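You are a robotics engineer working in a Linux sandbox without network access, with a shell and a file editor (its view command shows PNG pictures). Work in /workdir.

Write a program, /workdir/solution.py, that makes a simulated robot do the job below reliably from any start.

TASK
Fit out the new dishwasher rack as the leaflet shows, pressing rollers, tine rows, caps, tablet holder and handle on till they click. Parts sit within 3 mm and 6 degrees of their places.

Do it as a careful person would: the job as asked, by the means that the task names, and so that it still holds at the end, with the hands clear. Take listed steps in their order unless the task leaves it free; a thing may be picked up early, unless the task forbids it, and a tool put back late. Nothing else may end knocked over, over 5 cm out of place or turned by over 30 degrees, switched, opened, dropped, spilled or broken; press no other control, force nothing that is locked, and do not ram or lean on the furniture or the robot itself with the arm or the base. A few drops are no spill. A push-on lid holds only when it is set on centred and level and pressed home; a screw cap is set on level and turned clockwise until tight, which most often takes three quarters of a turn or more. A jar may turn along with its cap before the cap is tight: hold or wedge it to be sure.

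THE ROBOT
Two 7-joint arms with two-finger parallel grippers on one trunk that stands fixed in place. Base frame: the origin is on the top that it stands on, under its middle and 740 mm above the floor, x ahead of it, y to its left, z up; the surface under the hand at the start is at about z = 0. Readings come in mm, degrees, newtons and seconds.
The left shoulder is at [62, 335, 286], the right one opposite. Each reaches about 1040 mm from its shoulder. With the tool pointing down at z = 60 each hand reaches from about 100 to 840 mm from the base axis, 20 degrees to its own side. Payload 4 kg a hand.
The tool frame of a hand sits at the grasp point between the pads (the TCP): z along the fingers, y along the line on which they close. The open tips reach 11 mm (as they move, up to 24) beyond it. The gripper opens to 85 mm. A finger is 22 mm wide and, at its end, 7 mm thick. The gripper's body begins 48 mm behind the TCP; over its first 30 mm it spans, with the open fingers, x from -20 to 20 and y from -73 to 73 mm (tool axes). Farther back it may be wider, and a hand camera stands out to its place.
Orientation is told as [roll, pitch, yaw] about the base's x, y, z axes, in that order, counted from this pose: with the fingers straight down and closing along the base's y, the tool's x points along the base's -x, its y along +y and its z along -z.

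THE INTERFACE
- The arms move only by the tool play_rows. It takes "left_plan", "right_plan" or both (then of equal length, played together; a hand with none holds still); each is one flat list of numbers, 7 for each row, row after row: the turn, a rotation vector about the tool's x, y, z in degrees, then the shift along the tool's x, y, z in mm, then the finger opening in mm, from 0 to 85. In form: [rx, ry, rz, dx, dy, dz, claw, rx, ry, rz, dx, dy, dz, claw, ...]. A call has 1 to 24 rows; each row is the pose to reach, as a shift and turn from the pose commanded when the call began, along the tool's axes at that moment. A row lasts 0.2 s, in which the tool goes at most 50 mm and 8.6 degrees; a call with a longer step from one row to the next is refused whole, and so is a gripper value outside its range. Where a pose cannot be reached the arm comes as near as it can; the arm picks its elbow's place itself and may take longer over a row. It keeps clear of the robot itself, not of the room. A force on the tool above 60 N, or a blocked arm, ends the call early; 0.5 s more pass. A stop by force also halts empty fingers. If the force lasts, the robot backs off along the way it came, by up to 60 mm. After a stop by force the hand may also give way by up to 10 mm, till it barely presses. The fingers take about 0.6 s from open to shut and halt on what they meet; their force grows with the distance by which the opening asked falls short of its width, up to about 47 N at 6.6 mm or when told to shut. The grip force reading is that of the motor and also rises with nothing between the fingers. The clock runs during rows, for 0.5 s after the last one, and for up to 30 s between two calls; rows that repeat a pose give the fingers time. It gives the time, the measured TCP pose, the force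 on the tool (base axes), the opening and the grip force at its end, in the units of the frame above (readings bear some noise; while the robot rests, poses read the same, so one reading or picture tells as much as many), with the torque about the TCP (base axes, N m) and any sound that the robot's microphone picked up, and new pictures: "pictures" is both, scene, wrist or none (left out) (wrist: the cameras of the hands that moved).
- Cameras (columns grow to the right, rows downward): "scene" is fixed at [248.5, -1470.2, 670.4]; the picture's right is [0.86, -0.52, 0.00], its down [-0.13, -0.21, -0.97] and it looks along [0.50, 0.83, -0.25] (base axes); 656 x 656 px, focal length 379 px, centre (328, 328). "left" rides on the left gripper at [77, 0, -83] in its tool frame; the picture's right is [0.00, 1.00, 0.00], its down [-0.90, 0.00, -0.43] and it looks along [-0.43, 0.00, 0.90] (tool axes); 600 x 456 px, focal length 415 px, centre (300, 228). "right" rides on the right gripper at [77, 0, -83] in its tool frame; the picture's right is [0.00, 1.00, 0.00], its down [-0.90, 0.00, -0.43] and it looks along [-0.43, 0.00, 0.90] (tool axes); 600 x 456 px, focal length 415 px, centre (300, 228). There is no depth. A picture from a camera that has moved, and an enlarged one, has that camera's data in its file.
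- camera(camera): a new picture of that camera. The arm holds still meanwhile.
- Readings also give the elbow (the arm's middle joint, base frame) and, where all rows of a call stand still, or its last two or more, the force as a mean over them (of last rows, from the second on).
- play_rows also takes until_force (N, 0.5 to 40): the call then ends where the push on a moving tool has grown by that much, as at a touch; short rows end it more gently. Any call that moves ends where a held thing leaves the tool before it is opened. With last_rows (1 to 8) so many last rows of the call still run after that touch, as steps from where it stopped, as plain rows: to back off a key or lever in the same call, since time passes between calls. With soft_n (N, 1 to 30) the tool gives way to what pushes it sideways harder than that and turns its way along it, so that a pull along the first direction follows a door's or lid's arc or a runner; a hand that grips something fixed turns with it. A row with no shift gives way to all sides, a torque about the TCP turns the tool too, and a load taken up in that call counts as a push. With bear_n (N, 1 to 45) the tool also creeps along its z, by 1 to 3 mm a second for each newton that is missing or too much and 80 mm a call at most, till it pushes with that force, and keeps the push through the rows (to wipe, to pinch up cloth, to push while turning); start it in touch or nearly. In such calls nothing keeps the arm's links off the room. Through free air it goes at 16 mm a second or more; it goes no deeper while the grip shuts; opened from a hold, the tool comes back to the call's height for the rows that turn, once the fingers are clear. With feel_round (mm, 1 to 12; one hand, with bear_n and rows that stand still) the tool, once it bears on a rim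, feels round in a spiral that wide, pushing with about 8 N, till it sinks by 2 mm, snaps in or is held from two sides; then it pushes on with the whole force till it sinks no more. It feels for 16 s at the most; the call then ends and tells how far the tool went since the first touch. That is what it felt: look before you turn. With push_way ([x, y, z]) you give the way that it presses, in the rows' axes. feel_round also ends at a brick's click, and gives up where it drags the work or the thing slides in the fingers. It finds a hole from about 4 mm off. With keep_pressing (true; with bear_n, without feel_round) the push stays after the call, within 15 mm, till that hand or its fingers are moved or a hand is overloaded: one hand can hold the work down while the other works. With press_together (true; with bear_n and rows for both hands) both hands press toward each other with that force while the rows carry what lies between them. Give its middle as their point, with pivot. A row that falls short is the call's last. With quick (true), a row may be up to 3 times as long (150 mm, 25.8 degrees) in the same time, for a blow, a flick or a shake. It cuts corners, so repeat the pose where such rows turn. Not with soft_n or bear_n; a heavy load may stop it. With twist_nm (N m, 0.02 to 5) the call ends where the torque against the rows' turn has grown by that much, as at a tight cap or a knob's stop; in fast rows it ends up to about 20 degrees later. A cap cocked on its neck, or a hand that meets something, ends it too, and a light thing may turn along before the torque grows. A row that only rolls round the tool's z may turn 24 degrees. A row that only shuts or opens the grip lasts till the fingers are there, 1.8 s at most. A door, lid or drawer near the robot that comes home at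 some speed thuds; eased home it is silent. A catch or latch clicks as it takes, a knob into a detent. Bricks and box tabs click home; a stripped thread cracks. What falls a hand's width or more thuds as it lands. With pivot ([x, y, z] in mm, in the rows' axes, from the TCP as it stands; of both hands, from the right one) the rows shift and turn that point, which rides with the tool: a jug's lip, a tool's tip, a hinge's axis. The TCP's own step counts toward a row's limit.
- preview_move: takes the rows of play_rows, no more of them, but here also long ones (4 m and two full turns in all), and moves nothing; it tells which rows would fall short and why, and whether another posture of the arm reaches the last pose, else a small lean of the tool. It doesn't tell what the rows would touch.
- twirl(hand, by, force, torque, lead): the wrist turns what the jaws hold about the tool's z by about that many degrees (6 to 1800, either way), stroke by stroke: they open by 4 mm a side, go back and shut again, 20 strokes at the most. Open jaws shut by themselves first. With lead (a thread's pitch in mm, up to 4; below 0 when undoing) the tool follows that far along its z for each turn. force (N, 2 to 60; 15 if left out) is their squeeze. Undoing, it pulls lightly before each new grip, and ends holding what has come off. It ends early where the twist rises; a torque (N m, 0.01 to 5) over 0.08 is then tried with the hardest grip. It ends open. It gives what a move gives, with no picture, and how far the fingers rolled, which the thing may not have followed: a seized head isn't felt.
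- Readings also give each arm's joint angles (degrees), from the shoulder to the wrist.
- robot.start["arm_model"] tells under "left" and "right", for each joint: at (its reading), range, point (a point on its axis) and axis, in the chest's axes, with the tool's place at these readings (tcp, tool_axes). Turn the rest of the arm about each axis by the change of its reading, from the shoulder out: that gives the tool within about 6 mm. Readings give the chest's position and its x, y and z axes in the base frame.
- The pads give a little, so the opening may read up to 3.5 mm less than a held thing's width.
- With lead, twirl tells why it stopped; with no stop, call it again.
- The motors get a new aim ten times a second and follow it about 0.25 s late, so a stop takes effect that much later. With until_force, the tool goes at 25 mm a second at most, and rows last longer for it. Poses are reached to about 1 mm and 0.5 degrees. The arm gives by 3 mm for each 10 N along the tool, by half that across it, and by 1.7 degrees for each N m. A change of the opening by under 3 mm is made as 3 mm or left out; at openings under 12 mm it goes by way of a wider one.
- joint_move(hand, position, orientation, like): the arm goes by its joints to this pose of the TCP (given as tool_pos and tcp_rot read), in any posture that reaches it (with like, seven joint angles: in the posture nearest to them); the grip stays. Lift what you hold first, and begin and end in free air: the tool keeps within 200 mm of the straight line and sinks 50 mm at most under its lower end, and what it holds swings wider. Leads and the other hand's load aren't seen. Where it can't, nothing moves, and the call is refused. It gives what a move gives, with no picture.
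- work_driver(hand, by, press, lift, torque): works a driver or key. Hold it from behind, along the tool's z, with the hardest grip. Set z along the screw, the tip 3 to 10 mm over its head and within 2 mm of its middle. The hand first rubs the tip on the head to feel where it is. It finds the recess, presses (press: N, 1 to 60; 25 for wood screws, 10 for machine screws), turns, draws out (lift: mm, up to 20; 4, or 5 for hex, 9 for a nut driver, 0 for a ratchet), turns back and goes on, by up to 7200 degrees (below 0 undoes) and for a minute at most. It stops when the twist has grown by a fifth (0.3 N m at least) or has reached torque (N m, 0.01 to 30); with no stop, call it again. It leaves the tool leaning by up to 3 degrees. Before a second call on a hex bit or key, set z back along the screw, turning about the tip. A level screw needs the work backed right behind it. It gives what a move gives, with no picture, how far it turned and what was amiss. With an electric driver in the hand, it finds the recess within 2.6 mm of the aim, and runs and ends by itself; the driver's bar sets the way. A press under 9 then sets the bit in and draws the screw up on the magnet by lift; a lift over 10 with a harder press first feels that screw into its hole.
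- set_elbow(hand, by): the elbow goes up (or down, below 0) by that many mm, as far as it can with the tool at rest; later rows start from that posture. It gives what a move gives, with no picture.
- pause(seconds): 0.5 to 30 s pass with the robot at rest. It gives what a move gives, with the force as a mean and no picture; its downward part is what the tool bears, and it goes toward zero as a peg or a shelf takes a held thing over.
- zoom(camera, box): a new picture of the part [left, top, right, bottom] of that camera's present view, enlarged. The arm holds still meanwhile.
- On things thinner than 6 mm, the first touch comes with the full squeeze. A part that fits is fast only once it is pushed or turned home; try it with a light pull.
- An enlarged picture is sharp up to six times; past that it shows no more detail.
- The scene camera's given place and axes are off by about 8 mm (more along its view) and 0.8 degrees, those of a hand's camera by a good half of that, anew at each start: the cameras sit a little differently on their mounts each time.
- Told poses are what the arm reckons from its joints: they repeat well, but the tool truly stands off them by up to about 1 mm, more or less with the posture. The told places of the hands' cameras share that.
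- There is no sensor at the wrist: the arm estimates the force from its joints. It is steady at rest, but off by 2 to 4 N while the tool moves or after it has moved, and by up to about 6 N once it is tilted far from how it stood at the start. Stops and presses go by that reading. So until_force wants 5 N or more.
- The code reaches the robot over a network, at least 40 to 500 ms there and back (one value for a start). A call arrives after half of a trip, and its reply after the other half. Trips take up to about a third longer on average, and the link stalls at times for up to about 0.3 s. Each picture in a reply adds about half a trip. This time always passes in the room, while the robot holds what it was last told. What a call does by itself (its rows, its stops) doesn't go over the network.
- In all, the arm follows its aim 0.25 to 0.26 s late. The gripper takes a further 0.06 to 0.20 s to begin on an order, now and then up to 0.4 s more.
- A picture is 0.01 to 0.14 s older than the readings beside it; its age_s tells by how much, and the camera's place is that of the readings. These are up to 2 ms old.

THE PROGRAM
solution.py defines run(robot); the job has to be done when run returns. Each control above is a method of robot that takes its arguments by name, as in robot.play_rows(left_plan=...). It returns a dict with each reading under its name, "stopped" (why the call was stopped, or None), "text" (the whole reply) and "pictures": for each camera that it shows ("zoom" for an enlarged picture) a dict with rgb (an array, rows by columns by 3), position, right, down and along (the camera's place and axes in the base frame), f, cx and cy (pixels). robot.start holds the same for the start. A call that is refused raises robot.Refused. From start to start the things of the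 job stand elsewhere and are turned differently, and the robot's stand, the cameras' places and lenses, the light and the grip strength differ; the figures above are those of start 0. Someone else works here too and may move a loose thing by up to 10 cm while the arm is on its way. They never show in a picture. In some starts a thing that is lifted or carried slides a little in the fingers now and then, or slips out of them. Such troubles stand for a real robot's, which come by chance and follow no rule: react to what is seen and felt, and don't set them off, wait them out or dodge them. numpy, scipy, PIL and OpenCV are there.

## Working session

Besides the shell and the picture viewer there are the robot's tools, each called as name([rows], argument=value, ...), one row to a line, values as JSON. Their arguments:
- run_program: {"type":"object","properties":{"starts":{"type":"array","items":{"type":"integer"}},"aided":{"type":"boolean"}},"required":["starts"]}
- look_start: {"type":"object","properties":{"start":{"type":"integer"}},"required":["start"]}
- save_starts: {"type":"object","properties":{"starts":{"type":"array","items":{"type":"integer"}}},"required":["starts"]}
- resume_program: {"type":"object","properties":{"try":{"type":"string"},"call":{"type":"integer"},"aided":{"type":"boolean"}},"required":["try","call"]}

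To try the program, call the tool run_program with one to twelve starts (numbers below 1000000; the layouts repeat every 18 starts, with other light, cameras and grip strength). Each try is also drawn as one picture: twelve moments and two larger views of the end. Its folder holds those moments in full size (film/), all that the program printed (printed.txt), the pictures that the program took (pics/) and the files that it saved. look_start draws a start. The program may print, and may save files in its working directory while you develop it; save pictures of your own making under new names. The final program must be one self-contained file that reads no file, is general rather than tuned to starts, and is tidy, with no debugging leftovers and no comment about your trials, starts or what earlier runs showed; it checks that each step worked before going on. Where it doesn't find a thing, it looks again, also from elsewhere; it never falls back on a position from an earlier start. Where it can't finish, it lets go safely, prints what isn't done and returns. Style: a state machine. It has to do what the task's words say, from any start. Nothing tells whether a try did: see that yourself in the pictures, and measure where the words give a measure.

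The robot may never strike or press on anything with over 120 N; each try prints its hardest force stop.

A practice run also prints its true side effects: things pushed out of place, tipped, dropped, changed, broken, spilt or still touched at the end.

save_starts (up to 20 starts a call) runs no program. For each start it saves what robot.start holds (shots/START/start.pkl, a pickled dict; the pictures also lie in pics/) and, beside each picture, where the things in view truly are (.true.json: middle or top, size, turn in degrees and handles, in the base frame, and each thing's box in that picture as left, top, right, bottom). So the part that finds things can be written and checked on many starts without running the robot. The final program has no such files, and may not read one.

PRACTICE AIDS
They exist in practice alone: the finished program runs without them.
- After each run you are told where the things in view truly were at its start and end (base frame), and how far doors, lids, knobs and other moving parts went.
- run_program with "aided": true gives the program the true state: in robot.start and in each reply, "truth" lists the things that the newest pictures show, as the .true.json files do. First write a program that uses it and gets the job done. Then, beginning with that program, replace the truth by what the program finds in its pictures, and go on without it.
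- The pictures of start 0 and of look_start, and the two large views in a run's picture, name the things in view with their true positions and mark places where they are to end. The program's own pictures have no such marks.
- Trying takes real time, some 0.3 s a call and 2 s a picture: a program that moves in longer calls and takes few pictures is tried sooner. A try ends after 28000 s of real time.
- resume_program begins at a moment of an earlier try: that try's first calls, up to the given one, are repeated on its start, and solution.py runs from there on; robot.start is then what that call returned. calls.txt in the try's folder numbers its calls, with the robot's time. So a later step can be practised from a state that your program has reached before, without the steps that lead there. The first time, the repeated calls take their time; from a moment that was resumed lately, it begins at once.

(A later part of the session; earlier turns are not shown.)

```bash
cd /workdir; cat src/70_hand.py src/80_job.py
```

```text
# ---------------------------------------------------------------- moving about and looking

CLEARANCE, HEADROOM = 20.0, 102.0
GRIPPED = np.array([0.8, 0.4, 0.8, 0.7, 2, 1.5])
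SLID = np.array([4, 0.5, 4, 3, 12, 6])


class Stuck(Exception):
    """The job cannot go on."""


class Slipped(Exception):
    """The part has left the fingers."""


class Blocked(Exception):
    """The hand or the arm has met something on its way."""


class Hand(Arm):
    """The left arm with its camera. It keeps clear of what the scene knows, and may hold a part."""

    def __init__(self, robot):
        self.scene = self.held = None
        super().__init__(robot, "left")
        self.camera = Camera(inverse(self.tool) @ picture_pose(robot.start["pictures"]["left"]))

    def read(self, reply):
        super().read(reply)
        if self.held and self.width < self.gap + 1.0:
            raise Slipped

    def picture(self):
        return View(self.robot.camera(camera="left")["pictures"]["left"], self.camera, self.width, self.held)

    def has_slid(self, view, hold):
        """Measures how the part sits in the fingers, and tells whether that has changed.

        Gloss and shade can hide some of a part, so only its colour where none should be counts as a change.
        """
        held, before = self.held, self.held.anchor

        def tried(where, spread, reaches):
            held.expect(where, spread)
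            fit([view], [held], (), reaches)
            return merit(held, [view], ()), copy.copy(held)

        steady, starts = tried(before, GRIPPED, (1.5, 0.6))[1], [before]
        if steady.support < FAINT:
            pivot, down = apply(before, hold.middle), -self.tool[2, :3] * [1, 0, 1]
            starts += [pose(pivot + sunk * down, turn(Y, angle)) @ pose(-pivot) @ before
                       for sunk in (-7, 0, 7, 14) for angle in range(-96, 97, 16)]
        moved = max((tried(where, SLID, (6, 3, 1.2, 0.6)) for where in starts), key=lambda found: found[0])[1]
        scale = view.f / view.project(apply(view.tool, steady.middle()))[1]
        beyond = view.covered([moved]) & ~view.covered([steady, view.foreground[0]], 0.7 * scale)
        area = view.suits(held.shape.colour)[beyond].sum() / scale ** 2
        slid = moved.support > max(steady.support + 0.1, FAINT) and area > 10
        best = moved if slid else steady
        held.support, held.pose, held.anchor = best.support, best.pose, best.pose if slid else before
        DBG=(steady,moved,area); self.dbg=DBG
        return slid

    def lack(self, tools, least=0.0):
        """How much higher the hand and its load have to be, at each pose, to clear what is known and a least height."""
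        points = [PALM_POINTS[::2], finger_corners(round(self.width))]
        if self.held:
            points.append(apply(self.held.pose, self.held.shape.corners[:, ::2]).reshape(-1, 3))
        points = placed(tools, np.vstack(points).astype(np.float32))
        room = bench_terrain(self.scene.bodies(), CLEARANCE).above(points) if self.scene else points[..., 2] - LEAFLET_SIZE[1]
        return np.maximum(np.maximum(CLEARANCE - room, least - points[..., 2]).max(1), 0)

    def above(self, tool, least=0.0):
        """The pose straight above a pose, by at least so much, at which the hand is clear of things."""
        return within_reach(shifted(tool, max(least, self.lack(tool[None])[0]) * Z))

    def travel(self, target):
        """Goes to above a pose as the joints would, higher than any part can stand, and gently down from there."""
        self.lift_elbow()
        start, end = self.joints, postures(target[None])[0][0]
        between = [tool_at(start + (end - start) * share) for share in spaced(0, 1, 1.5 / max(np.abs(end - start).max(), 1.5))]
        tools = np.array([self.tool, *between, target])
        lifts = maximum_filter1d(self.lack(tools, HEADROOM), 5)
        tools = [within_reach(shifted(tool, lift * Z)) for tool, lift in zip(tools, lifts)]
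        path = [self.tool]
        for tool, following in itertools.pairwise(tools):
            distance, angle = apart(following, path[-1])
            if distance > 42 or angle > 7.5 or abs(following[2, 3] - tool[2, 3]) > 12 or tool[2, 3] - path[-1][2, 3] > 12:
                path.append(tool)
        path = [*path[1:], tools[-1]]
        for leg in np.array_split(path, math.ceil(len(path) / 12)):
            if not self.move(*leg):
                self.swing(tools[-1], end)
                break
            self.lift_elbow()
        if apart(self.tool, target)[0] > 3 and not self.creep(target):
            raise Blocked

    def swing(self, target, joints):
        """Reaches a pose by a joint move high above the bench, when rows have fallen short of it."""
        if self.stopped:
            raise Blocked
        self.move(self.above(self.tool, 60))
        high = self.above(target, 60)
        angles = Rotation.from_matrix(high[:3, :3] @ POINTING_DOWN).as_euler("xyz", degrees=True)
        try:
            self.read(self.robot.joint_move(
                hand="left", position=high[:3, 3].tolist(), orientation=angles.tolist(), like=joints.tolist()))
        except self.robot.Refused:
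            raise Blocked from None

    def creep(self, *targets, step=5.0, force=TOUCH):
        """Moves slowly, and stops at a touch; tells whether it got through untouched."""
        return self.move(*targets, step=step, until_force=force)

    def look(self, spot, toward, distance, down=None, part=None):
        """A picture of a spot from about this direction and distance; down is where its lower edge should lie."""
        ways = [unit(toward)] + [turn(Z, a) @ turn(Y, tilt) @ -Z for tilt in range(10, 60, 12) for a in range(0, 360, 30)]
        eyes, costs = [], []
        for way in ways:
            cost = angle_between(way, toward)
            if part:
                things = [(b.shape, b.pose) for b in self.scene.near(spot, 0) if b is not part]
                cost += 100 * hidden_from(spot - distance * way, part.skin()[::7], things).mean()
            for roll in range(0, 360, 15):
                axes = frame_along(way) @ turn(Z, roll)
                for farther in (0, 40, 90):
                    eyes.append(pose(spot - (distance + farther) * way, axes))
                    costs.append(cost + 0.25 * farther + (0 if down is None else 0.4 * angle_between(axes[:, 1], down)))
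        tools = np.array(eyes) @ inverse(self.camera.mount)
        joints, ease = postures(tools, self.scene.tall if self.scene else ())
        costs = np.array(costs) + 0.06 * np.abs(joints - self.joints).max(1) + 0.5 * np.maximum(15 - ease, 0) + 1000 * (ease < 3)
        order = np.argsort(costs)[:800]
        lack = self.lack(tools[order])
        best = (costs[order] + 5 * lack + 0.12 * self.lack(tools[order], HEADROOM)).argmin()
        self.travel(shifted(tools[order[best]], lack[best] * Z))
        return self.picture()


# ---------------------------------------------------------------- the job

PARKED = pose((450, -330, 300), turn(Z, -90) @ POINTING_DOWN)
ALONG, ACROSS = BENCH_AXES[:, 0], BENCH_AXES[:, 1]
STEADY = np.array([0.7, 0.7, 0.3, 1, 1, 1.5])
SEATED = np.array([1, 1, 1.5, 2, 2, 2])
ASIDE = 1.3 * np.array([0 * X, X, -X, Y, -Y])
NEARLY_HOME, MOST_PRESS, MOST_SETBACKS = 5.2, 50.0, 20


class Job:
    """The state machine. Each state is a method that returns the next state, or None at the end."""

    def __init__(self, robot):
        self.robot, self.hand = robot, Hand(robot)
        self.open_seats, self.taken_seats = [(kind, seat) for kind in LEAFLET_ORDER for seat in kind.seats], {}
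        self.scene = self.part = self.plan = self.target = None
        self.setbacks, self.searches, self.checks, self.tries, self.shunned = 0, 0, 0, 0, []

    # ------------------------------------------------------------ helpers

    @property
    def kind(self):
        return self.open_seats[0][0]

    @property
    def host(self):
        """What the next part goes on."""
        return next((part for part in self.scene.fitted if part.kind is self.kind.host), self.scene.rack)

    def seat(self):
        return self.host.pose @ self.open_seats[0][1]

    def setback(self, what, then):
        """Notes that something went wrong, and goes on to a state unless that has happened too often."""
        print(f"{self.kind.name}: {what}" if self.open_seats else what)
        self.setbacks += 1
        if self.part:
            self.part.setbacks += 1
        if self.setbacks > MOST_SETBACKS:
            raise Stuck("too many setbacks")
        return then

    def overview(self, distance=500, spacing=240, lanes=(-120,), lean=0.0):
        """Pictures that cover the bench."""
        spots = [BENCH_AXES @ (along, across, 0) for k, across in enumerate(lanes)
                 for along in np.arange(970, 200, -spacing)[::(-1) ** k]]
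        return [self.hand.look(spot, lean * ACROSS - Z, distance, -ALONG) for spot in spots]

    def close_views(self, part):
        """Pictures of a part from both its broad sides, or from both its ends if it lies."""
        axis = 2 if abs(part.pose[2, 2]) < 0.7 else int(part.shape.size[:2].argmin())
        way, distance = unit(part.pose[:3, axis] * [1, 1, 0]), 185 + 0.6 * part.shape.reach
        return way, [self.hand.look(part.middle(), side * 0.8 * way - Z, distance, part=part) for side in (-1, 1)]

    def look_about(self, spot):
        """Brings the scene up to date round a spot."""
        self.scene.update([self.hand.look(spot * [1, 1, 0], side * 0.25 * ALONG - Z, 360) for side in (-1, 1)])

    def adopt(self, plan):
        self.plan, self.target = plan, inverse(self.host.pose) @ plan.end

    def goal(self, height=0.0):
        """The tool's pose that puts the held part so high above its next place."""
        where = self.host.pose @ self.target if self.plan.is_seating else self.plan.end
        return shifted(where @ inverse(self.hand.held.pose), height * Z)

    def height(self):
        return self.hand.tool[2, 3] - self.goal()[2, 3]

    def withdraw(self, gap):
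        """Opens the fingers and takes them up and away."""
        hand = self.hand
        hand.held = None
        hand.grip(gap)
        clear = shifted(hand.tool, ENTRY * way_out(hand.tool))
        hand.move(clear, step=8.0)
        hand.move(hand.above(clear, HOVER - ENTRY), step=25.0)
        hand.grip(OPEN)

    def is_home(self, part, views):
        """Fits a part to the views near its seat, and tells whether it is seen there."""
        part.expect(self.scene.rack.pose @ part.seat, SEATED)
        self.scene.refit(part, views, (3, 1.2, 0.6))
        return part.support > GONE and part.kind.is_at(part.pose, part.anchor)

    # ------------------------------------------------------------ states: finding things

    def park(self):
        """Takes the right arm out of the way."""
        Arm(self.robot, "right").move(PARKED)
        return self.survey

    def survey(self):
        """Finds the large things, measures the camera's mount on the rack, and finds the parts."""
        hand, views = self.hand, self.overview(lean=0.1 * (self.setbacks % 3))
        hand.camera.balance(views)
        rack = find_rack(views)
        hand.scene = Scene(rack, [], find_leaflet(views))
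        spot = rack.pose[:3, 3] + 20 * Z
        closer = [hand.look(spot, toward - Z, distance, down) for toward, distance, down in (
            (0.5 * ALONG, 380, -ACROSS), (0.5 * ACROSS, 380, ACROSS), (-0.45 * ALONG, 380, -ALONG), (0.3 * ACROSS, 260, -ACROSS))]
        rack.expect(standing(rack.pose), STANDING)
        fit(views + closer, [rack], (), (18, 10, 5, 2.5, 1.2, 0.6), calibrate=True)
        if rack.support < SURE:
            hand.scene, hand.camera.mount, hand.camera.lens = None, hand.camera.told, 1.0
            return self.setback("the rack was not made out", self.survey)
        self.scene = hand.scene = Scene(rack, find_trays(views), find_leaflet(views))
        self.scene.update(views)
        return self.choose

    def choose(self):
        """Picks the loose part to deal with next."""
        if not self.open_seats:
            return self.check
        parts = [part for part in self.scene.loose if part.kind is self.kind]
        if not parts:
            return self.search
        self.part = min(parts, key=lambda part: (
            part.setbacks // 2, not part.is_sure, part.kind.nearest_rest(part.pose)[0], norm(part.middle() - SHOULDER)))
        return self.inspect

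    def search(self):
        """Looks over the whole bench again, each time from elsewhere."""
        ways = [(500, 240, (-120,), 0.0), (340, 150, (-220, 0), 0.0), (400, 190, (-120, 120), 0.4), (300, 130, (-230, -60), -0.3)]
        self.part, self.searches = None, self.searches + 1
        self.scene.update(self.overview(*ways[(self.searches - 1) % len(ways)]))
        if self.searches > 2 * len(ways):
            raise Stuck(f"no {self.kind.name} was found")
        return self.choose

    def look_round(self):
        """Looks from farther off at where the part was last."""
        self.look_about(self.part.middle())
        return self.choose

    def back_off(self):
        """Rises from whatever the hand has met, and looks at what is there."""
        hand, spot = self.hand, self.hand.tool[:3, 3]
        hand.move(hand.above(hand.tool, 30), step=10.0)
        then = self.setback("the way was blocked", self.replan if hand.held else self.choose if self.scene else self.survey)
        if self.scene:
            self.look_about(spot)
        return then

    def find_rack_again(self):
        """Finds the rack after it has been moved."""
        scene, spot = self.scene, self.scene.rack.pose[:3, 3]
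        views = [self.hand.look(spot + side * 60 * ALONG, 0.2 * ACROSS - Z, 430, side * ALONG) for side in (-1, 1)]
        rack = find_rack(views, scene.tall)
        if rack.support > FAINT:
            scene.move_rack(standing(rack.pose))
            scene.follow_rack(views)
        scene.update(views)
        return self.setback("the rack was not where it had been", self.replan if self.hand.held else self.choose)

    def inspect(self):
        """Looks closely at the part from two sides."""
        part, scene = self.part, self.scene
        way, views = self.close_views(part)
        scene.loose.remove(part)
        found = scene.identify(self.kind, [part.pose, *scene.guesses_round(part, views)], views, part.is_turned * part.pose[:3, 2])
        if found.support < FAINT or scene.overlaps(found):
            return self.setback("it is not where it was seen", self.look_round) if part.is_sure else self.look_round
        part.pose, part.is_sure = found.pose, True
        scene.loose.append(part)
        scene.update(views, part)
        scene.level(part, views)
        if abs(part.pose[2, 2]) < 0.7 and abs(part.pose[:3, 2] @ way) < 0.6:
            return self.setback("it lies otherwise than it seemed", self.inspect)
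        return self.prepare

    # ------------------------------------------------------------ states: moving a part

    def prepare(self):
        """Plans the part's next move."""
        if self.kind.is_at(self.part.pose, self.seat()):
            self.scene.loose.remove(self.part)
            self.hand.heard, self.target = "", self.open_seats[0][1]
            return self.tamp if self.kind.crown else self.verify
        plan = plan_move(self.scene, self.part, self.seat(), self.shunned)
        if not plan:
            self.part.setbacks += 1
            return self.setback("no way to take it was found", self.choose)
        self.part.pose = plan.start
        self.adopt(plan)
        return self.grasp

    def grasp(self):
        """Makes sure from just above that the part is still there, goes down round it and shuts the fingers."""
        hand, part, plan = self.hand, self.part, self.plan
        tool = part.pose @ plan.grip
        hand.travel(hand.above(shifted(tool, ENTRY * way_out(tool)), HOVER - ENTRY))
        part.expect(part.pose, STEADY)
        self.scene.refit(part, [hand.picture()], (2.5, 1.2, 0.6))
        if part.support < FAINT or apart(part.pose, part.anchor)[0] > 2.5:
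            part.pose = part.anchor
            return self.miss("it has moved")
        tool = part.pose @ plan.grip
        hand.grip(plan.start_gap)
        hand.creep(shifted(tool, ENTRY * way_out(tool)))
        hand.creep(tool, step=4.0)
        if apart(hand.tool, tool)[0] > 2.5:
            self.withdraw(plan.start_gap)
            return self.miss("the fingers met something")
        hand.settle(tool)
        hand.grip(plan.hold.width - (4 if self.kind is BASKET else 9))
        if not -3.0 < hand.width - plan.hold.width < 2.0:
            self.withdraw(plan.start_gap)
            return self.miss("the fingers did not close on it")
        self.scene.loose.remove(part)
        self.tries = 0
        hand.held = Body(part.kind, part.shape, inverse(plan.grip), GRIPPED, in_hand=True)
        hand.creep(shifted(hand.tool, 15 * Z), force=15.0)
        return self.carry

    def miss(self, what):
        self.shunned.append(self.plan.grip)
        return self.setback(what, self.inspect)

    def carry(self):
        """Takes the part to above its next place."""
        hand = self.hand
        hand.travel(hand.above(self.goal(), self.kind.lead + 25))
        view = hand.picture()
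        if hand.has_slid(view, self.plan.hold):
            return self.setback("it slid in the fingers", self.replan)
        if not self.plan.is_seating:
            return self.set_down
        if hand.held.support < GONE:
            return self.setback("it is not seen in the fingers", self.put_aside)
        return self.align if self.scene.follow_rack([view]) else self.find_rack_again

    def replan(self, to_seat=True):
        """Plans anew for the part as it is held now."""
        seat = self.seat() if to_seat else None
        plan = plan_onward(self.scene, self.part, self.plan.hold, inverse(self.hand.held.pose), seat)
        if plan:
            self.adopt(plan)
        elif self.plan.is_seating:
            self.plan.is_seating, self.plan.end = False, self.part.pose
        return self.carry

    def put_aside(self):
        self.shunned.append(self.plan.grip)
        return self.replan(to_seat=False)

    def lose(self):
        """Deals with a part that has left the fingers."""
        hand = self.hand
        self.part.pose = hand.tool @ hand.held.pose
        self.withdraw(hand.gap)
        return self.setback("it slipped out", self.look_round)

    def set_down(self):
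        """Sets the part down on the bench, to be taken up anew."""
        hand = self.hand
        hand.creep(self.goal(6))
        hand.creep(self.goal(0.3 if hand.held.support > FAINT else -3), step=1.5)
        self.part.pose = hand.tool @ hand.held.pose
        self.scene.loose.append(self.part)
        self.withdraw(self.plan.end_gap)
        return self.inspect

    # ------------------------------------------------------------ states: fitting a part

    def align(self):
        """Brings the part to just above its seat, and measures both in one picture."""
        hand = self.hand
        hand.creep(self.goal(self.kind.lead + 8))
        view = hand.picture()
        if hand.has_slid(view, self.plan.hold) or self.height() > self.kind.lead + 14:
            hand.move(hand.above(hand.tool, 20), step=10.0)
            return self.setback("it could not be brought to its seat", self.replan)
        self.scene.follow_rack([view], (2, 0.6))
        if self.kind.host:
            self.scene.follow_part(self.host, [view])
        return self.insert

    def insert(self):
        """Lowers the part till it touches; one that does not click aims a little aside at each new try."""
        hand, kind = self.hand, self.kind
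        above = shifted(self.goal(kind.lead + 3), self.host.pose[:3, :3] @ ASIDE[0 if kind.crown else self.tries])
        hand.heard = ""
        hand.move(above, step=5.0)
        hand.settle(above)
        hand.touch(kind.lead + 6, max(1.5, kind.lead / 20))
        if kind.crown:
            return self.press
        return self.release if self.height() < NEARLY_HOME else self.retry

    def press(self):
        """Feels for the seat if the part stands on top of it, and presses as hard as the grip can bear."""
        hand = self.hand
        if self.height() > (NEARLY_HOME if self.tries else self.kind.lead - 1.2):
            hand.feel()
        hand.press(0.62 * hand.squeeze, self.goal(-2)[2, 3])
        if CLICK in hand.heard:
            return self.release
        view = hand.picture()
        hand.has_slid(view, self.plan.hold)
        self.scene.follow_rack([view])
        return self.release if self.height() < NEARLY_HOME and apart(hand.tool, self.goal())[1] < 10 else self.retry

    def retry(self):
        """Lifts a part that has not gone on, to try again or to take it anew; it may be the wrong way up."""
        hand, kind, self.tries = self.hand, self.kind, self.tries + 1
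        is_last = self.tries == (2 if kind.crown else len(ASIDE))
        if is_last and kind in (CAP, HANDLE) and self.height() > kind.lead - 2:
            hand.held.expect(kind.end_for_end(hand.held.pose), GRIPPED)
            self.part.is_turned = True
        hand.move(hand.above(hand.tool, 20), step=10.0)
        return self.setback("it did not go on its seat", self.put_aside if is_last else self.replan)

    def release(self):
        self.withdraw(self.plan.end_gap)
        return self.tamp if self.kind.crown and CLICK not in self.hand.heard else self.verify

    def tamp(self):
        """Presses the part home from above with the fingertips."""
        hand, gap = self.hand, self.kind.crown[1]
        self.part.pose = self.host.pose @ self.target
        tool = plan_tamp(self.scene, self.part, hand.joints)
        hand.grip(gap)
        hand.travel(hand.above(tool, 20))
        hand.creep(shifted(tool, 10 * Z))
        hand.touch(13)
        hand.press(MOST_PRESS, tool[2, 3] - 3)
        self.withdraw(gap)
        return self.verify

    def verify(self):
        """Takes the part as fitted if it has clicked, and else if it is seen to sit on its seat."""
        scene, part = self.scene, self.part
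        part.pose = self.host.pose @ self.target
        part.seat = inverse(scene.rack.pose) @ part.pose
        if CLICK not in self.hand.heard:
            views = self.close_views(part)[1]
            scene.follow_rack(views, (2, 0.6), [part])
            if not self.is_home(part, views):
                scene.loose.append(part)
                self.shunned.append(self.plan.grip)
                return self.setback("it is not home", self.inspect)
        print(f"fitted a {self.kind.name}")
        scene.fitted.append(part)
        self.taken_seats[part] = self.open_seats.pop(0)
        self.setbacks, self.searches, self.shunned = 0, 0, []
        return self.choose

    # ------------------------------------------------------------ states: ending

    def check(self):
        """Looks whether all the parts still sit on the rack."""
        scene, self.part, self.checks = self.scene, None, self.checks + 1
        views = [self.hand.look(scene.rack.pose[:3, 3] + 30 * Z, side * 0.3 * ALONG - Z, 330) for side in (-1, 1)]
        scene.follow_rack(views)
        for part in list(scene.fitted):
            if not (self.is_home(part, views) or self.is_home(part, self.close_views(part)[1])):
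                print(f"a {part.kind.name} is no longer on its seat")
                scene.fitted.remove(part)
                self.open_seats.append(self.taken_seats.pop(part))
        return self.choose if self.open_seats and self.checks < 3 else self.finish

    def give_up(self):
        """Sets down what the hand holds."""
        if self.hand.held:
            self.hand.move(self.hand.above(self.hand.tool, 20), step=10.0)
            self.put_aside()
            self.hand.travel(self.hand.above(self.goal(), 30))
            self.set_down()
        return self.finish

    def finish(self):
        """Takes the hand clear and tells what is left."""
        left = [kind.name for kind, _ in self.open_seats]
        print("not fitted: " + ", ".join(left) if left else "the rack is fitted out")
        self.hand.move(shifted(self.hand.tool, max(250 - self.hand.tool[2, 3], 0) * Z), step=25.0)

    def advance(self, state):
        """Runs a state and gives the next one, also when it breaks off."""
        try:
            return state()
        except Slipped:
            return self.finish if state == self.give_up else self.lose
        except Blocked:
            return self.finish if state == self.give_up else self.back_off
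        except (Stuck, self.robot.Refused) as reason:
            print(f"stopping: {reason}")
            return {self.give_up: self.finish, self.finish: None}.get(state, self.give_up)


def run(robot):
    job = Job(robot)
    state = job.park
    while state:
        state = job.advance(state)
```

```bash
cd /workdir; cat src/60_planning.py src/40_scene.py
```

```text
# ---------------------------------------------------------------- planning a part's way

MOST_TILT, MOST_SLANT, ROOMY = 70.0, 40.0, 6.0
ENTRY, HOVER = 25.0, 60.0
DETOUR, DEAD_END, WORST = 5.0, 15.0, 60.0


class Terrain:
    """The heights of the things round a spot, each widened by a margin.

    What lies under a thing counts as taken, so a pose that has room can be reached from straight above.
    """

    def __init__(self, bodies, centre, radius, cell, margin=0.0):
        self.corner, self.cell = np.array([centre[0] - radius, centre[1] - radius, 0], np.float32), cell
        heights = np.zeros((round(2 * radius / cell),) * 2, np.float32)
        hulls = np.vstack([apply(body.pose, body.shape.blocks) for body in bodies])
        for hull in hulls[np.argsort(hulls[..., 2].max(1))]:
            corners = np.round((hull - self.corner)[:, 1::-1] / cell * 16).astype(np.int32)
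            cv2.fillConvexPoly(heights, cv2.convexHull(corners), float(hull[:, 2].max()), cv2.LINE_8, 4)
        self.heights = cv2.dilate(heights, disc(margin / cell))

    def look_up(self, grid, points):
        index = ((points - self.corner) / self.cell + 0.5).astype(np.int32)
        return grid[tuple(np.clip(index[..., k], 0, n - 1) for k, n in enumerate(grid.shape))]

    def above(self, points):
        return points[..., 2] - self.look_up(self.heights, points)

    def beside(self, level):
        """For each cell, the distance to the nearest thing that rises above a level and above the trays' floors."""
        free = (self.heights <= max(level, TRAY_FLOOR + 1)).astype(np.uint8)
        return cv2.distanceTransform(free, cv2.DIST_L2, cv2.DIST_MASK_PRECISE) * self.cell

    def distances(self):
        squares, layers = [], []
        for level in np.arange(0, min(self.heights.max(), 150) + ROOMY + 2, self.cell):
            squares = [np.minimum(self.beside(level), ROOMY) ** 2, *squares[:int(ROOMY / self.cell)]]
            layers.append(np.sqrt(np.min([s + (k * self.cell) ** 2 for k, s in enumerate(squares)], 0)).astype(np.float16))
        return np.stack(layers, -1)

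    def room(self, points):
        return self.look_up(self.distances, points)


def bench_terrain(bodies, margin):
    return Terrain(bodies, BENCH_AXES @ (650, 0, 0), 750, 4.0, margin)


def way_out(tool):
    """The direction in which the open fingers leave a part: upward, along the pads."""
    return unit(Z - tool[2, 1] * tool[:3, 1])


class Site:
    """The surroundings of a spot, and the room that the hand has there."""

    def __init__(self, bodies, spot):
        self.bodies, self.fine, self.coarse = bodies, Terrain(bodies, spot, 140, 1.0), bench_terrain(bodies, 10)

    def tip_height(self, tools, gap):
        return self.fine.above(placed(tools, finger_corners(gap, 4))).min(1)

    def finger_room(self, tools, gap, count=None):
        points, slack = finger_points(gap)
        return (self.fine.room(placed(tools, points[:count])) - slack[:count]).min(1)

    def tightness(self, tools, shut, gap):
        """The cost of what the arm and the hand lack in room at these poses; infinite where they don't fit."""
        tests = [
            (lambda t: np.minimum(self.tip_height(t, shut), self.tip_height(t, gap)), 1.0, 2.5, 1.0),
            (lambda t: self.finger_room(t, gap, 150), 0.9, 0.9, 0.0),
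            (lambda t: np.minimum(postures(t, self.bodies)[1], postures(pose(HOVER * Z) @ t)[1]), 3.0, 20.0, 0.08),
            (lambda t: self.coarse.above(placed(t, PALM_POINTS)).min(1), 4.0, 14.0, 0.12),
            (lambda t: self.finger_room(t, gap), 0.9, 4.5, 0.8)]
        cost, left = np.zeros(len(tools)), np.arange(len(tools))
        for measure, least, ample, weight in tests:
            if len(left):
                found = np.concatenate([measure(tools[left[k:k + 500]]) for k in range(0, len(left), 500)])
                cost[left] += np.where(found < least, np.inf, weight * np.maximum(ample - found, 0))
                left = left[found >= least]
        return cost

    def opening(self, where, grip, hold, shape):
        """The opening that leaves the fingers most play on their way in and out, or None if none is free."""
        tool = where @ grip
        offsets = [k * way_out(tool) for k in (0, 3, 6, 10, 15, 20, ENTRY)]
        tools = np.array([shifted(tool, by) for by in offsets + [offsets[-1] + k * Z for k in (10, 20, 30)]])
        options = []
        for gap in {min(hold.gap + extra, int(OPEN)) for extra in range(0, 13, 2)}:
            own = shape.room(placed(inverse(where) @ tools, finger_points(gap)[0]), ROOMY).min()
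            if self.tip_height(tool[None], gap)[0] > 0.9:
                options.append((min(own + 0.6, self.finger_room(tools, gap).min()), -gap))
        room, gap = max(options, default=(0, 0))
        return -gap if room > 0.45 else None


class Station:
    """The poses at a site in any of which a part may be taken up or set down, and what a grip costs there."""

    def __init__(self, site, poses, tilt_cost=0.8, extra=0.0):
        self.site, self.poses, self.tilt_cost = site, np.array(poses), tilt_cost
        self.extra = (np.zeros(len(poses)) + extra).astype(np.float32)

    def leanings(self, grips):
        """For each pose and grip, the cost of the tool's tilt and of the slant of the line on which it closes."""
        up = self.poses[:, 2, :3].astype(np.float32)
        tilt = np.degrees(np.arccos(np.clip(-up @ grips[:, :3, 2].T.astype(np.float32), -1, 1)))
        slant = np.degrees(np.arcsin(np.clip(np.abs(up @ grips[:, :3, 1].T.astype(np.float32)), 0, 1)))
        cost = self.tilt_cost * (tilt / 45) ** 2 + 0.12 * slant + self.extra[:, None]
        cost += 0.4 * (np.maximum(tilt - 61, 0) + np.maximum(slant - 26, 0))
        return np.where((tilt < MOST_TILT) & (slant < MOST_SLANT), cost, np.inf)

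    def costs(self, grips, hold, budget):
        """For each grip of a hold, its least cost here within its budget, and the number of the pose that has it."""
        cost = self.leanings(grips)
        cost[cost > budget] = np.inf
        i, j = np.nonzero(np.isfinite(cost))
        cost[i, j] += self.site.tightness(self.poses[i] @ grips[j], hold.shut, hold.gap)
        return cost.min(0), cost.argmin(0)


class Plan:
    """How a part gets from where it is to its next place: the grip, and the pose and the opening at both ends."""

    def __init__(self, cost, hold, grip, start, end, gaps):
        self.cost, self.hold, self.grip, self.start, self.end = cost, hold, grip, start, end
        (self.start_gap, self.end_gap), self.is_seating = gaps, False


def best_plan(kind, start, end, worst, shunned=()):
    """The cheapest plan from one station to another, or None; grips near those that are shunned cost more."""
    grips, own, holds = kind.grips
    own = own + sum(2.0 * (np.abs(grips - grip)[:, :3] < [0.2, 0.2, 0.2, 3]).all((1, 2)) for grip in shunned)
    least = np.zeros((2, len(grips)))
    for k in range(0, len(grips), 2000):
        least[:, k:k + 2000] = [station.leanings(grips[k:k + 2000]).min(0) for station in (start, end)]
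    bound = own + least.sum(0)
    order, best = np.argsort(bound), None
    for k in range(0, np.isfinite(bound).sum(), 120):
        batch = order[k:k + 120][bound[order[k:k + 120]] < worst - 0.3]
        options = []
        for number in set(holds[batch]):
            chosen = batch[holds[batch] == number]
            taking, first = start.costs(grips[chosen], kind.holds[number], worst - own[chosen] - least[1, chosen])
            setting, last = end.costs(grips[chosen], kind.holds[number], worst - own[chosen] - taking)
            options += zip(own[chosen] + taking + setting, chosen, first, last)
        for cost, index, first, last in sorted(options)[:8]:
            if cost < worst:
                hold, grip, poses = kind.holds[holds[index]], grips[index], (start.poses[first], end.poses[last])
                gaps = [station.site.opening(where, grip, hold, kind.shape) for station, where in zip((start, end), poses)]
                if all(gaps):
                    best, worst = Plan(cost, hold, grip, *poses, gaps), cost
    return best


def free_spots(scene, part, most):
    """Spots with room round them where a part can be set down, within easy reach and far from each other."""
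    terrain = bench_terrain(scene.bodies([part]), 0)
    cells = np.argwhere(np.ones_like(terrain.heights, bool)[::3, ::3]) * 3
    spots = terrain.corner + np.column_stack([cells * terrain.cell, terrain.heights[tuple(cells.T)]])
    on_map = (spots @ BENCH_AXES)[:, :2]
    edge = np.minimum(on_map - BENCH_LOW, BENCH_HIGH - 210 - on_map).min(1)
    low, high, tall = (terrain.look_up(terrain.beside(level), spots) - part.shape.reach for level in (0, TRAY_RIM + 1, 100))
    span = np.linalg.norm(spots[:, :2] - SHOULDER[:2], axis=1)
    score = (np.minimum(low, 25) + 0.5 * np.minimum(high, 90) + 0.3 * np.minimum(tall, 220) + 0.5 * np.minimum(edge, 130)
             - 0.2 * np.maximum(np.abs(span - 490) - 60, 0) - 0.02 * np.linalg.norm(spots - part.middle(), axis=1)
             + 15 * (spots[:, 2] > 0))
    score[(low < 20 - 0.6 * part.shape.reach) | (edge < part.shape.reach + 40)] = -np.inf
    chosen = []
    while len(chosen) < most and np.isfinite(score.max()):
        chosen.append(spots[score.argmax()])
        score[np.linalg.norm(spots - chosen[-1], axis=1) < 110] = -np.inf
    return chosen


def resting_station(site, kind, rest, spot, yaws, extras=0.0):
    """A station with a part at rest on a spot at any of the yaws, each of which may cost something extra."""
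    spins = kind.spins if abs(rest[2, 2]) < 0.9 else [np.eye(4)]
    poses = np.array([kind.resting(rest, yaw, spot) for yaw in yaws])
    extras = np.where(site.fine.room(placed(poses, kind.shape.skin)).min(1) < ROOMY, np.inf, extras)
    return Station(site, [where @ spin for where in poses for spin in spins], extra=np.repeat(extras, len(spins)))


def plan_rest(kind, start, home, site, spot, number, worst, shunned):
    """A plan to set a part down in one of its rests, turned so that it can be taken on from there."""
    rest, yaws = kind.rests[number], range(0, 360, 30 if number else 15)
    plan = best_plan(kind, start, resting_station(site, kind, rest, spot, yaws), worst, shunned)
    if not plan or number == 0:
        return plan
    onward = [home, resting_station(site, kind, kind.rests[number - 1], spot, range(0, 360, 30), DETOUR)]
    extras = []
    for yaw in yaws:
        stop = resting_station(site, kind, rest, spot, [yaw])
        plans = [best_plan(kind, stop, station, DEAD_END) for station in onward]
        extras.append(min([p.cost for p in plans if p], default=DEAD_END + 0.02 * norm(spot - SHOULDER)))
    return best_plan(kind, start, resting_station(site, kind, rest, spot, yaws, extras), worst, shunned)


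def plan_onward(scene, part, hold, grip, seat=None):
    """A plan for a part that is held already: to its seat if one is given and can be reached, else to a free spot."""
    kind, bodies = part.kind, scene.bodies()
    stations = [] if seat is None else [Station(Site(bodies, seat[:3, 3]), seat @ kind.spins)]
    for spot in free_spots(scene, part, 3):
        site = Site(bodies, spot)
        stations += [resting_station(site, kind, rest, spot, range(0, 360, 15), DETOUR * (number + 2))
                     for number, rest in enumerate(kind.rests)]
    options = [(*station.costs(grip[None], hold, np.inf), station) for station in stations]
    (cost,), (index,), station = min(options, key=lambda option: option[0][0], default=([np.inf], [0], None))
    if not np.isfinite(cost):
        return None
    gap = station.site.opening(station.poses[index], grip, hold, kind.shape) or hold.gap
    plan = Plan(cost, hold, grip, None, station.poses[index], (gap, gap))
    plan.is_seating = seat is not None and station is stations[0]
    return plan


def plan_move(scene, part, seat, shunned=(), ignored=()):
    """The next move of a part: to its seat if that is easy, else to a free spot from where it will be easier."""
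    kind, bodies = part.kind, scene.bodies([part, *ignored])
    start = Station(Site(bodies, part.middle()), part.pose @ kind.spins)
    home = Station(Site(bodies, seat[:3, 3]), seat @ kind.spins, tilt_cost=1.5)
    best = best_plan(kind, start, home, WORST, shunned)
    if best:
        best.is_seating = True
    sites = [(spot, Site(bodies, spot)) for spot in free_spots(scene, part, 3)]
    for number in range(kind.nearest_rest(part.pose)[0] + 1):
        for spot, site in sites:
            budget = (best.cost if best else WORST) - DETOUR
            plan = budget > 2 and plan_rest(kind, start, home, site, spot, number, budget, shunned)
            if plan:
                best, plan.cost = plan, plan.cost + DETOUR
    return best


def plan_tamp(scene, part, joints):
    """The tool's pose at which the fingertips rest on the crown of a part on its seat."""
    height, gap = part.kind.crown
    crown = apply(part.pose, height * Z)
    leans = [np.eye(3)] + [turn(turn(Z, a) @ X, tilt) for tilt in (8, 16) for a in range(0, 360, 45)]
    turns = [lean @ part.pose[:3, :3] @ turn(Z, yaw) @ POINTING_DOWN for lean in leans for yaw in range(0, 360, 30)]
    tools = np.array([pose(crown - finger_tip(gap) * axes[:, 2], axes) for axes in turns])
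    cost = Site([*scene.bodies([part]), part], crown).tightness(pose(9 * Z) @ tools, gap, gap)
    cost = np.minimum(cost, 99) + 40 * (1 + tools[:, 2, 2]) + 0.005 * np.abs(postures(tools)[0] - joints).max(1)
    return tools[cost.argmin()]


# ---------------------------------------------------------------- keeping track of the parts

LOOSE = np.array([6, 6, 3, 8, 8, 10])
AT_REST = np.array([3, 3, 0.2, 0.1, 0.1, 5])
NUDGED = np.array([3, 3, 0.5, 0.15, 0.15, 1.5])
PLAY = np.array([1, 1, 0.1, 0.05, 0.05, 0.7])
SURE, FAINT, GONE = 0.66, 0.45, 0.33


class Scene:
    """What is known of the bench: the large things, the loose parts and the parts that are fitted."""

    def __init__(self, rack, trays, leaflet):
        self.rack, self.trays = rack, trays
        self.tall = [Body("robot", ROBOT_FEET, np.eye(4))] + ([leaflet] if leaflet else [])
        self.loose, self.fitted = [], []

    def bodies(self, without=()):
        return [b for b in (self.rack, *self.trays, *self.tall, *self.loose, *self.fitted) if b not in without]

    def floor(self, spot):
        """The height of the surface on which something at this spot would rest."""
        if (np.abs(apply(inverse(self.rack.pose), spot)[:2]) < (126, 100)).all():
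            return 9.0
        inside = [(np.abs(apply(inverse(tray.pose), spot)[:2]) < TRAY_SIZE / 2).all() for tray in self.trays]
        return TRAY_FLOOR if any(inside) else 0.0

    def near(self, spot, reach):
        """The bodies that may hide something at this spot."""
        return [b for b in self.bodies(self.trays) if norm(b.middle() - spot) < b.shape.reach + reach + 80]

    def refit(self, part, views, reaches, without=None):
        others = [other for other in self.near(part.middle(), part.shape.reach) if other is not without]
        views = [view for view in views if view.inside(view.project(part.middle())[0], -60)]
        part.support = part.creases = part.seen = 0
        if views:
            fit(views, [part], others, reaches)

    def guesses(self, kind, view, evidence, box):
        """The resting poses whose silhouettes match the evidence within a box of the picture best."""
        shape, centre = kind.shape, box[:2] + (box[2:] - 1) / 2
        spot = view.on_level(centre, shape.middle[2] * 0.7)
        cell = max(shape.reach / 45, 0.6) * view.f / view.project(spot)[1]
        half = int(1.15 * shape.reach / max(shape.reach / 45, 0.6)) + 9
        size = np.ceil(box[2:] / cell / 2).astype(int) + half
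        warp = np.column_stack([np.eye(2) / cell, size - centre / cell])
        patch = cv2.warpAffine(cv2.GaussianBlur(evidence, (0, 0), 0.4 * cell), warp, tuple(2 * size + 1))
        peaks = []
        for rest in kind.rests:
            for yaw in kind.yaws(rest, 7.5 if shape.reach > 40 else 12):
                where = kind.resting(rest, yaw, spot * [1, 1, 0])
                middle = apply(where, shape.middle)
                hulls = view.project(apply(where, shape.corners))[0] - view.project(middle)[0]
                stencil = silhouette(hulls / cell + half, (2 * half + 1,) * 2)
                _, best, _, at = cv2.minMaxLoc(match_outline(patch, stencil, 3.0))
                pixel = centre + (np.array(at) + half - size) * cell
                floor = self.floor(view.on_level(pixel, middle[2]))
                peaks.append((best, shifted(where, view.on_level(pixel, middle[2] + floor) - middle)))
        peaks.sort(key=lambda peak: -peak[0])
        chosen = []
        for score, where in peaks:
            alike = any(kind.same_turn(where, other) < 20 and apart(where, other)[0] < shape.reach / 2 for other in chosen)
            if len(chosen) < 4 and not alike and score > max(0.25, 0.75 * peaks[0][0]):
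                chosen.append(where)
        return chosen

    def guesses_round(self, part, views):
        """Resting poses for whatever of a part's colour the views show about its place."""
        poses = []
        for view in views:
            alike = [other for other in self.loose + self.fitted if other.kind is part.kind]
            evidence = np.where(view.covered(alike + view.foreground, 2), np.float32(0.25), view.suits(part.shape.colour))
            pixel, depth = view.project(part.middle())
            half = max(8, 0.45 * part.shape.reach) * view.f / depth
            poses += self.guesses(part.kind, view, evidence, np.r_[pixel - half, 2 * half, 2 * half])[:2]
        return poses

    def discover(self, kind, views):
        """Adds the parts of a kind that the views plainly show and that are not known yet; gives back doubtful finds."""
        doubtful = []
        for view in views:
            suits = view.suits(kind.shape.colour)
            rows, columns = np.mgrid[:view.size[1], :view.size[0]]
            spots = view.on_level(np.dstack([columns, rows]), 10.0)
            pixel_area = (view.project(spots)[1] / view.f) ** 2
            known = [b for b in self.loose + self.fitted if b.kind is kind] + self.tall + view.foreground
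            known += [self.rack] if kind is ROW else []
            blind = view.covered(known, 1.5 + view.f / 300) | ~on_bench(spots)
            tried = np.zeros_like(blind)
            for _ in range(14):
                solid = ((suits > 0.5) & ~blind & ~tried).astype(np.uint8)
                count, labels, boxes, _ = cv2.connectedComponentsWithStats(cv2.morphologyEx(solid, cv2.MORPH_CLOSE, np.ones((3, 3))))
                areas = np.bincount(labels.ravel(), pixel_area.ravel(), count) / kind.area
                areas[0] = 0
                areas[areas > 12] = 0
                if areas.max() < 0.3:
                    break
                blob = int(areas.argmax())
                evidence = np.where(blind, np.float32(0.25), suits)
                best = self.identify(kind, self.guesses(kind, view, evidence, boxes[blob, :4]), views)
                if best and best.support > SURE and not self.overlaps(best):
                    best.is_sure = True
                    self.loose.append(best)
                    blind |= view.covered([best], 1.5 + view.f / 300)
                else:
                    doubtful += [best] if best and best.support > FAINT else []
                    tried |= labels == blob
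        return doubtful

    def identify(self, kind, poses, views, hint=np.zeros(3)):
        """The part, fitted from one of these poses or turned end for end, that suits the views best.

        The hint is the direction in which its top is thought to point.
        """
        def tried(where):
            part = Body(kind, kind.shape, where, LOOSE)
            self.refit(part, views, (5, 2.5, 1.2))
            likely = 0.1 * hint @ part.pose[:3, 2] if hint.any() else -kind.topples * (part.pose[2, 2] < -0.7)
            return merit(part, views, self.near(part.middle(), 0)) + likely, part

        options = [tried(where) for where in poses]
        options += [tried(kind.end_for_end(part.pose)) for _, part in options]
        return max(options, key=lambda option: option[0], default=(0, None))[1]

    def level(self, part, views):
        """Refines a part's pose, and takes it to be at rest on the floor if the views bear that out."""
        part.expect(part.pose, LOOSE)
        self.refit(part, views, (1.2, 0.6))
        level = part.kind.nearest_rest(part.pose)[1]
        sink = apply(level, part.shape.skin)[:, 2].min() - self.floor(part.middle())
        if part.kind.same_turn(level, part.pose) < 10 and abs(sink) < 2.5:
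            rested = Body(part.kind, part.shape, shifted(level, -sink * Z), AT_REST)
            self.refit(rested, views, (1.2, 0.6), part)
            if rested.support > part.support - (0.1 if sink < 0 else 0.04):
                part.pose, part.support = rested.pose, rested.support

    def overlaps(self, part):
        others = [other for other in self.near(part.middle(), 0) if other is not part]
        return any((other.distance(part.skin()) < -1.5).mean() > 0.1 for other in others)

    def missing(self, kind):
        return len(kind.seats) - sum(part.kind is kind for part in self.loose + self.fitted)

    def update(self, views, spared=None):
        """Refits the things that the views show, forgets parts that are gone, and looks for any that are missing."""
        showing = [view for view in views if view.shows(self.rack, self.tall) > 0.35]
        if showing:
            self.follow_rack(showing)
        for part in list(self.loose):
            showing = [view for view in views if view.shows(part, self.near(part.middle(), 0)) > 0.7]
            if showing and part is not spared:
                part.expect(part.pose, LOOSE)
                self.refit(part, showing, (3, 1.2))
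                if part.support < (GONE if part.is_sure else FAINT) or self.overlaps(part):
                    self.loose.remove(part)
                part.is_sure = part.support > (FAINT if part.is_sure else SURE)
        doubtful = [part for part in self.loose if not part.is_sure]
        self.loose = [part for part in self.loose if part.is_sure]
        for kind in LEAFLET_ORDER:
            doubtful += self.discover(kind, views) if self.missing(kind) > 0 else []
        for part in sorted(doubtful, key=lambda part: -part.support):
            if self.missing(part.kind) > 0 and not self.overlaps(part):
                self.loose.append(part)

    def follow_rack(self, views, reaches=(4, 1.5, 0.6), others=()):
        """Refits the rack, with the fitted parts on it, and tells whether it was found near its last place."""
        def tried(where, spread, reaches):
            rack = Body("rack", RACK, standing(where), spread)
            fit(views, [rack], [*self.tall, *self.loose, *self.fitted, *others], reaches)
            return rack

        best = tried(self.rack.pose, NUDGED, reaches)
        if best.support < SURE:
            steps = itertools.product((-18, 0, 18), (-18, 0, 18), [0], [0], [0], np.radians([-5, 0, 5]))
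            farther = max((tried(nudged(self.rack.pose, np.array(step)), STANDING, (10, 4)) for step in steps),
                          key=lambda rack: rack.support)
            farther = tried(farther.pose, NUDGED, (4, 1.5, 0.6))
            best = farther if farther.support > max(best.support + 0.1, 0.6) else best
        if best.support > FAINT:
            self.move_rack(best.pose)
        return best.support > FAINT

    def follow_part(self, part, views):
        """Refits a part that sits on the rack with some play."""
        part.expect(part.pose, PLAY)
        self.refit(part, views, (2, 0.6))
        if part.support > FAINT:
            part.seat = inverse(self.rack.pose) @ part.pose
        self.move_rack(self.rack.pose)

    def move_rack(self, where):
        self.rack.pose = where
        for part in self.fitted:
            part.pose = where @ part.seat
```

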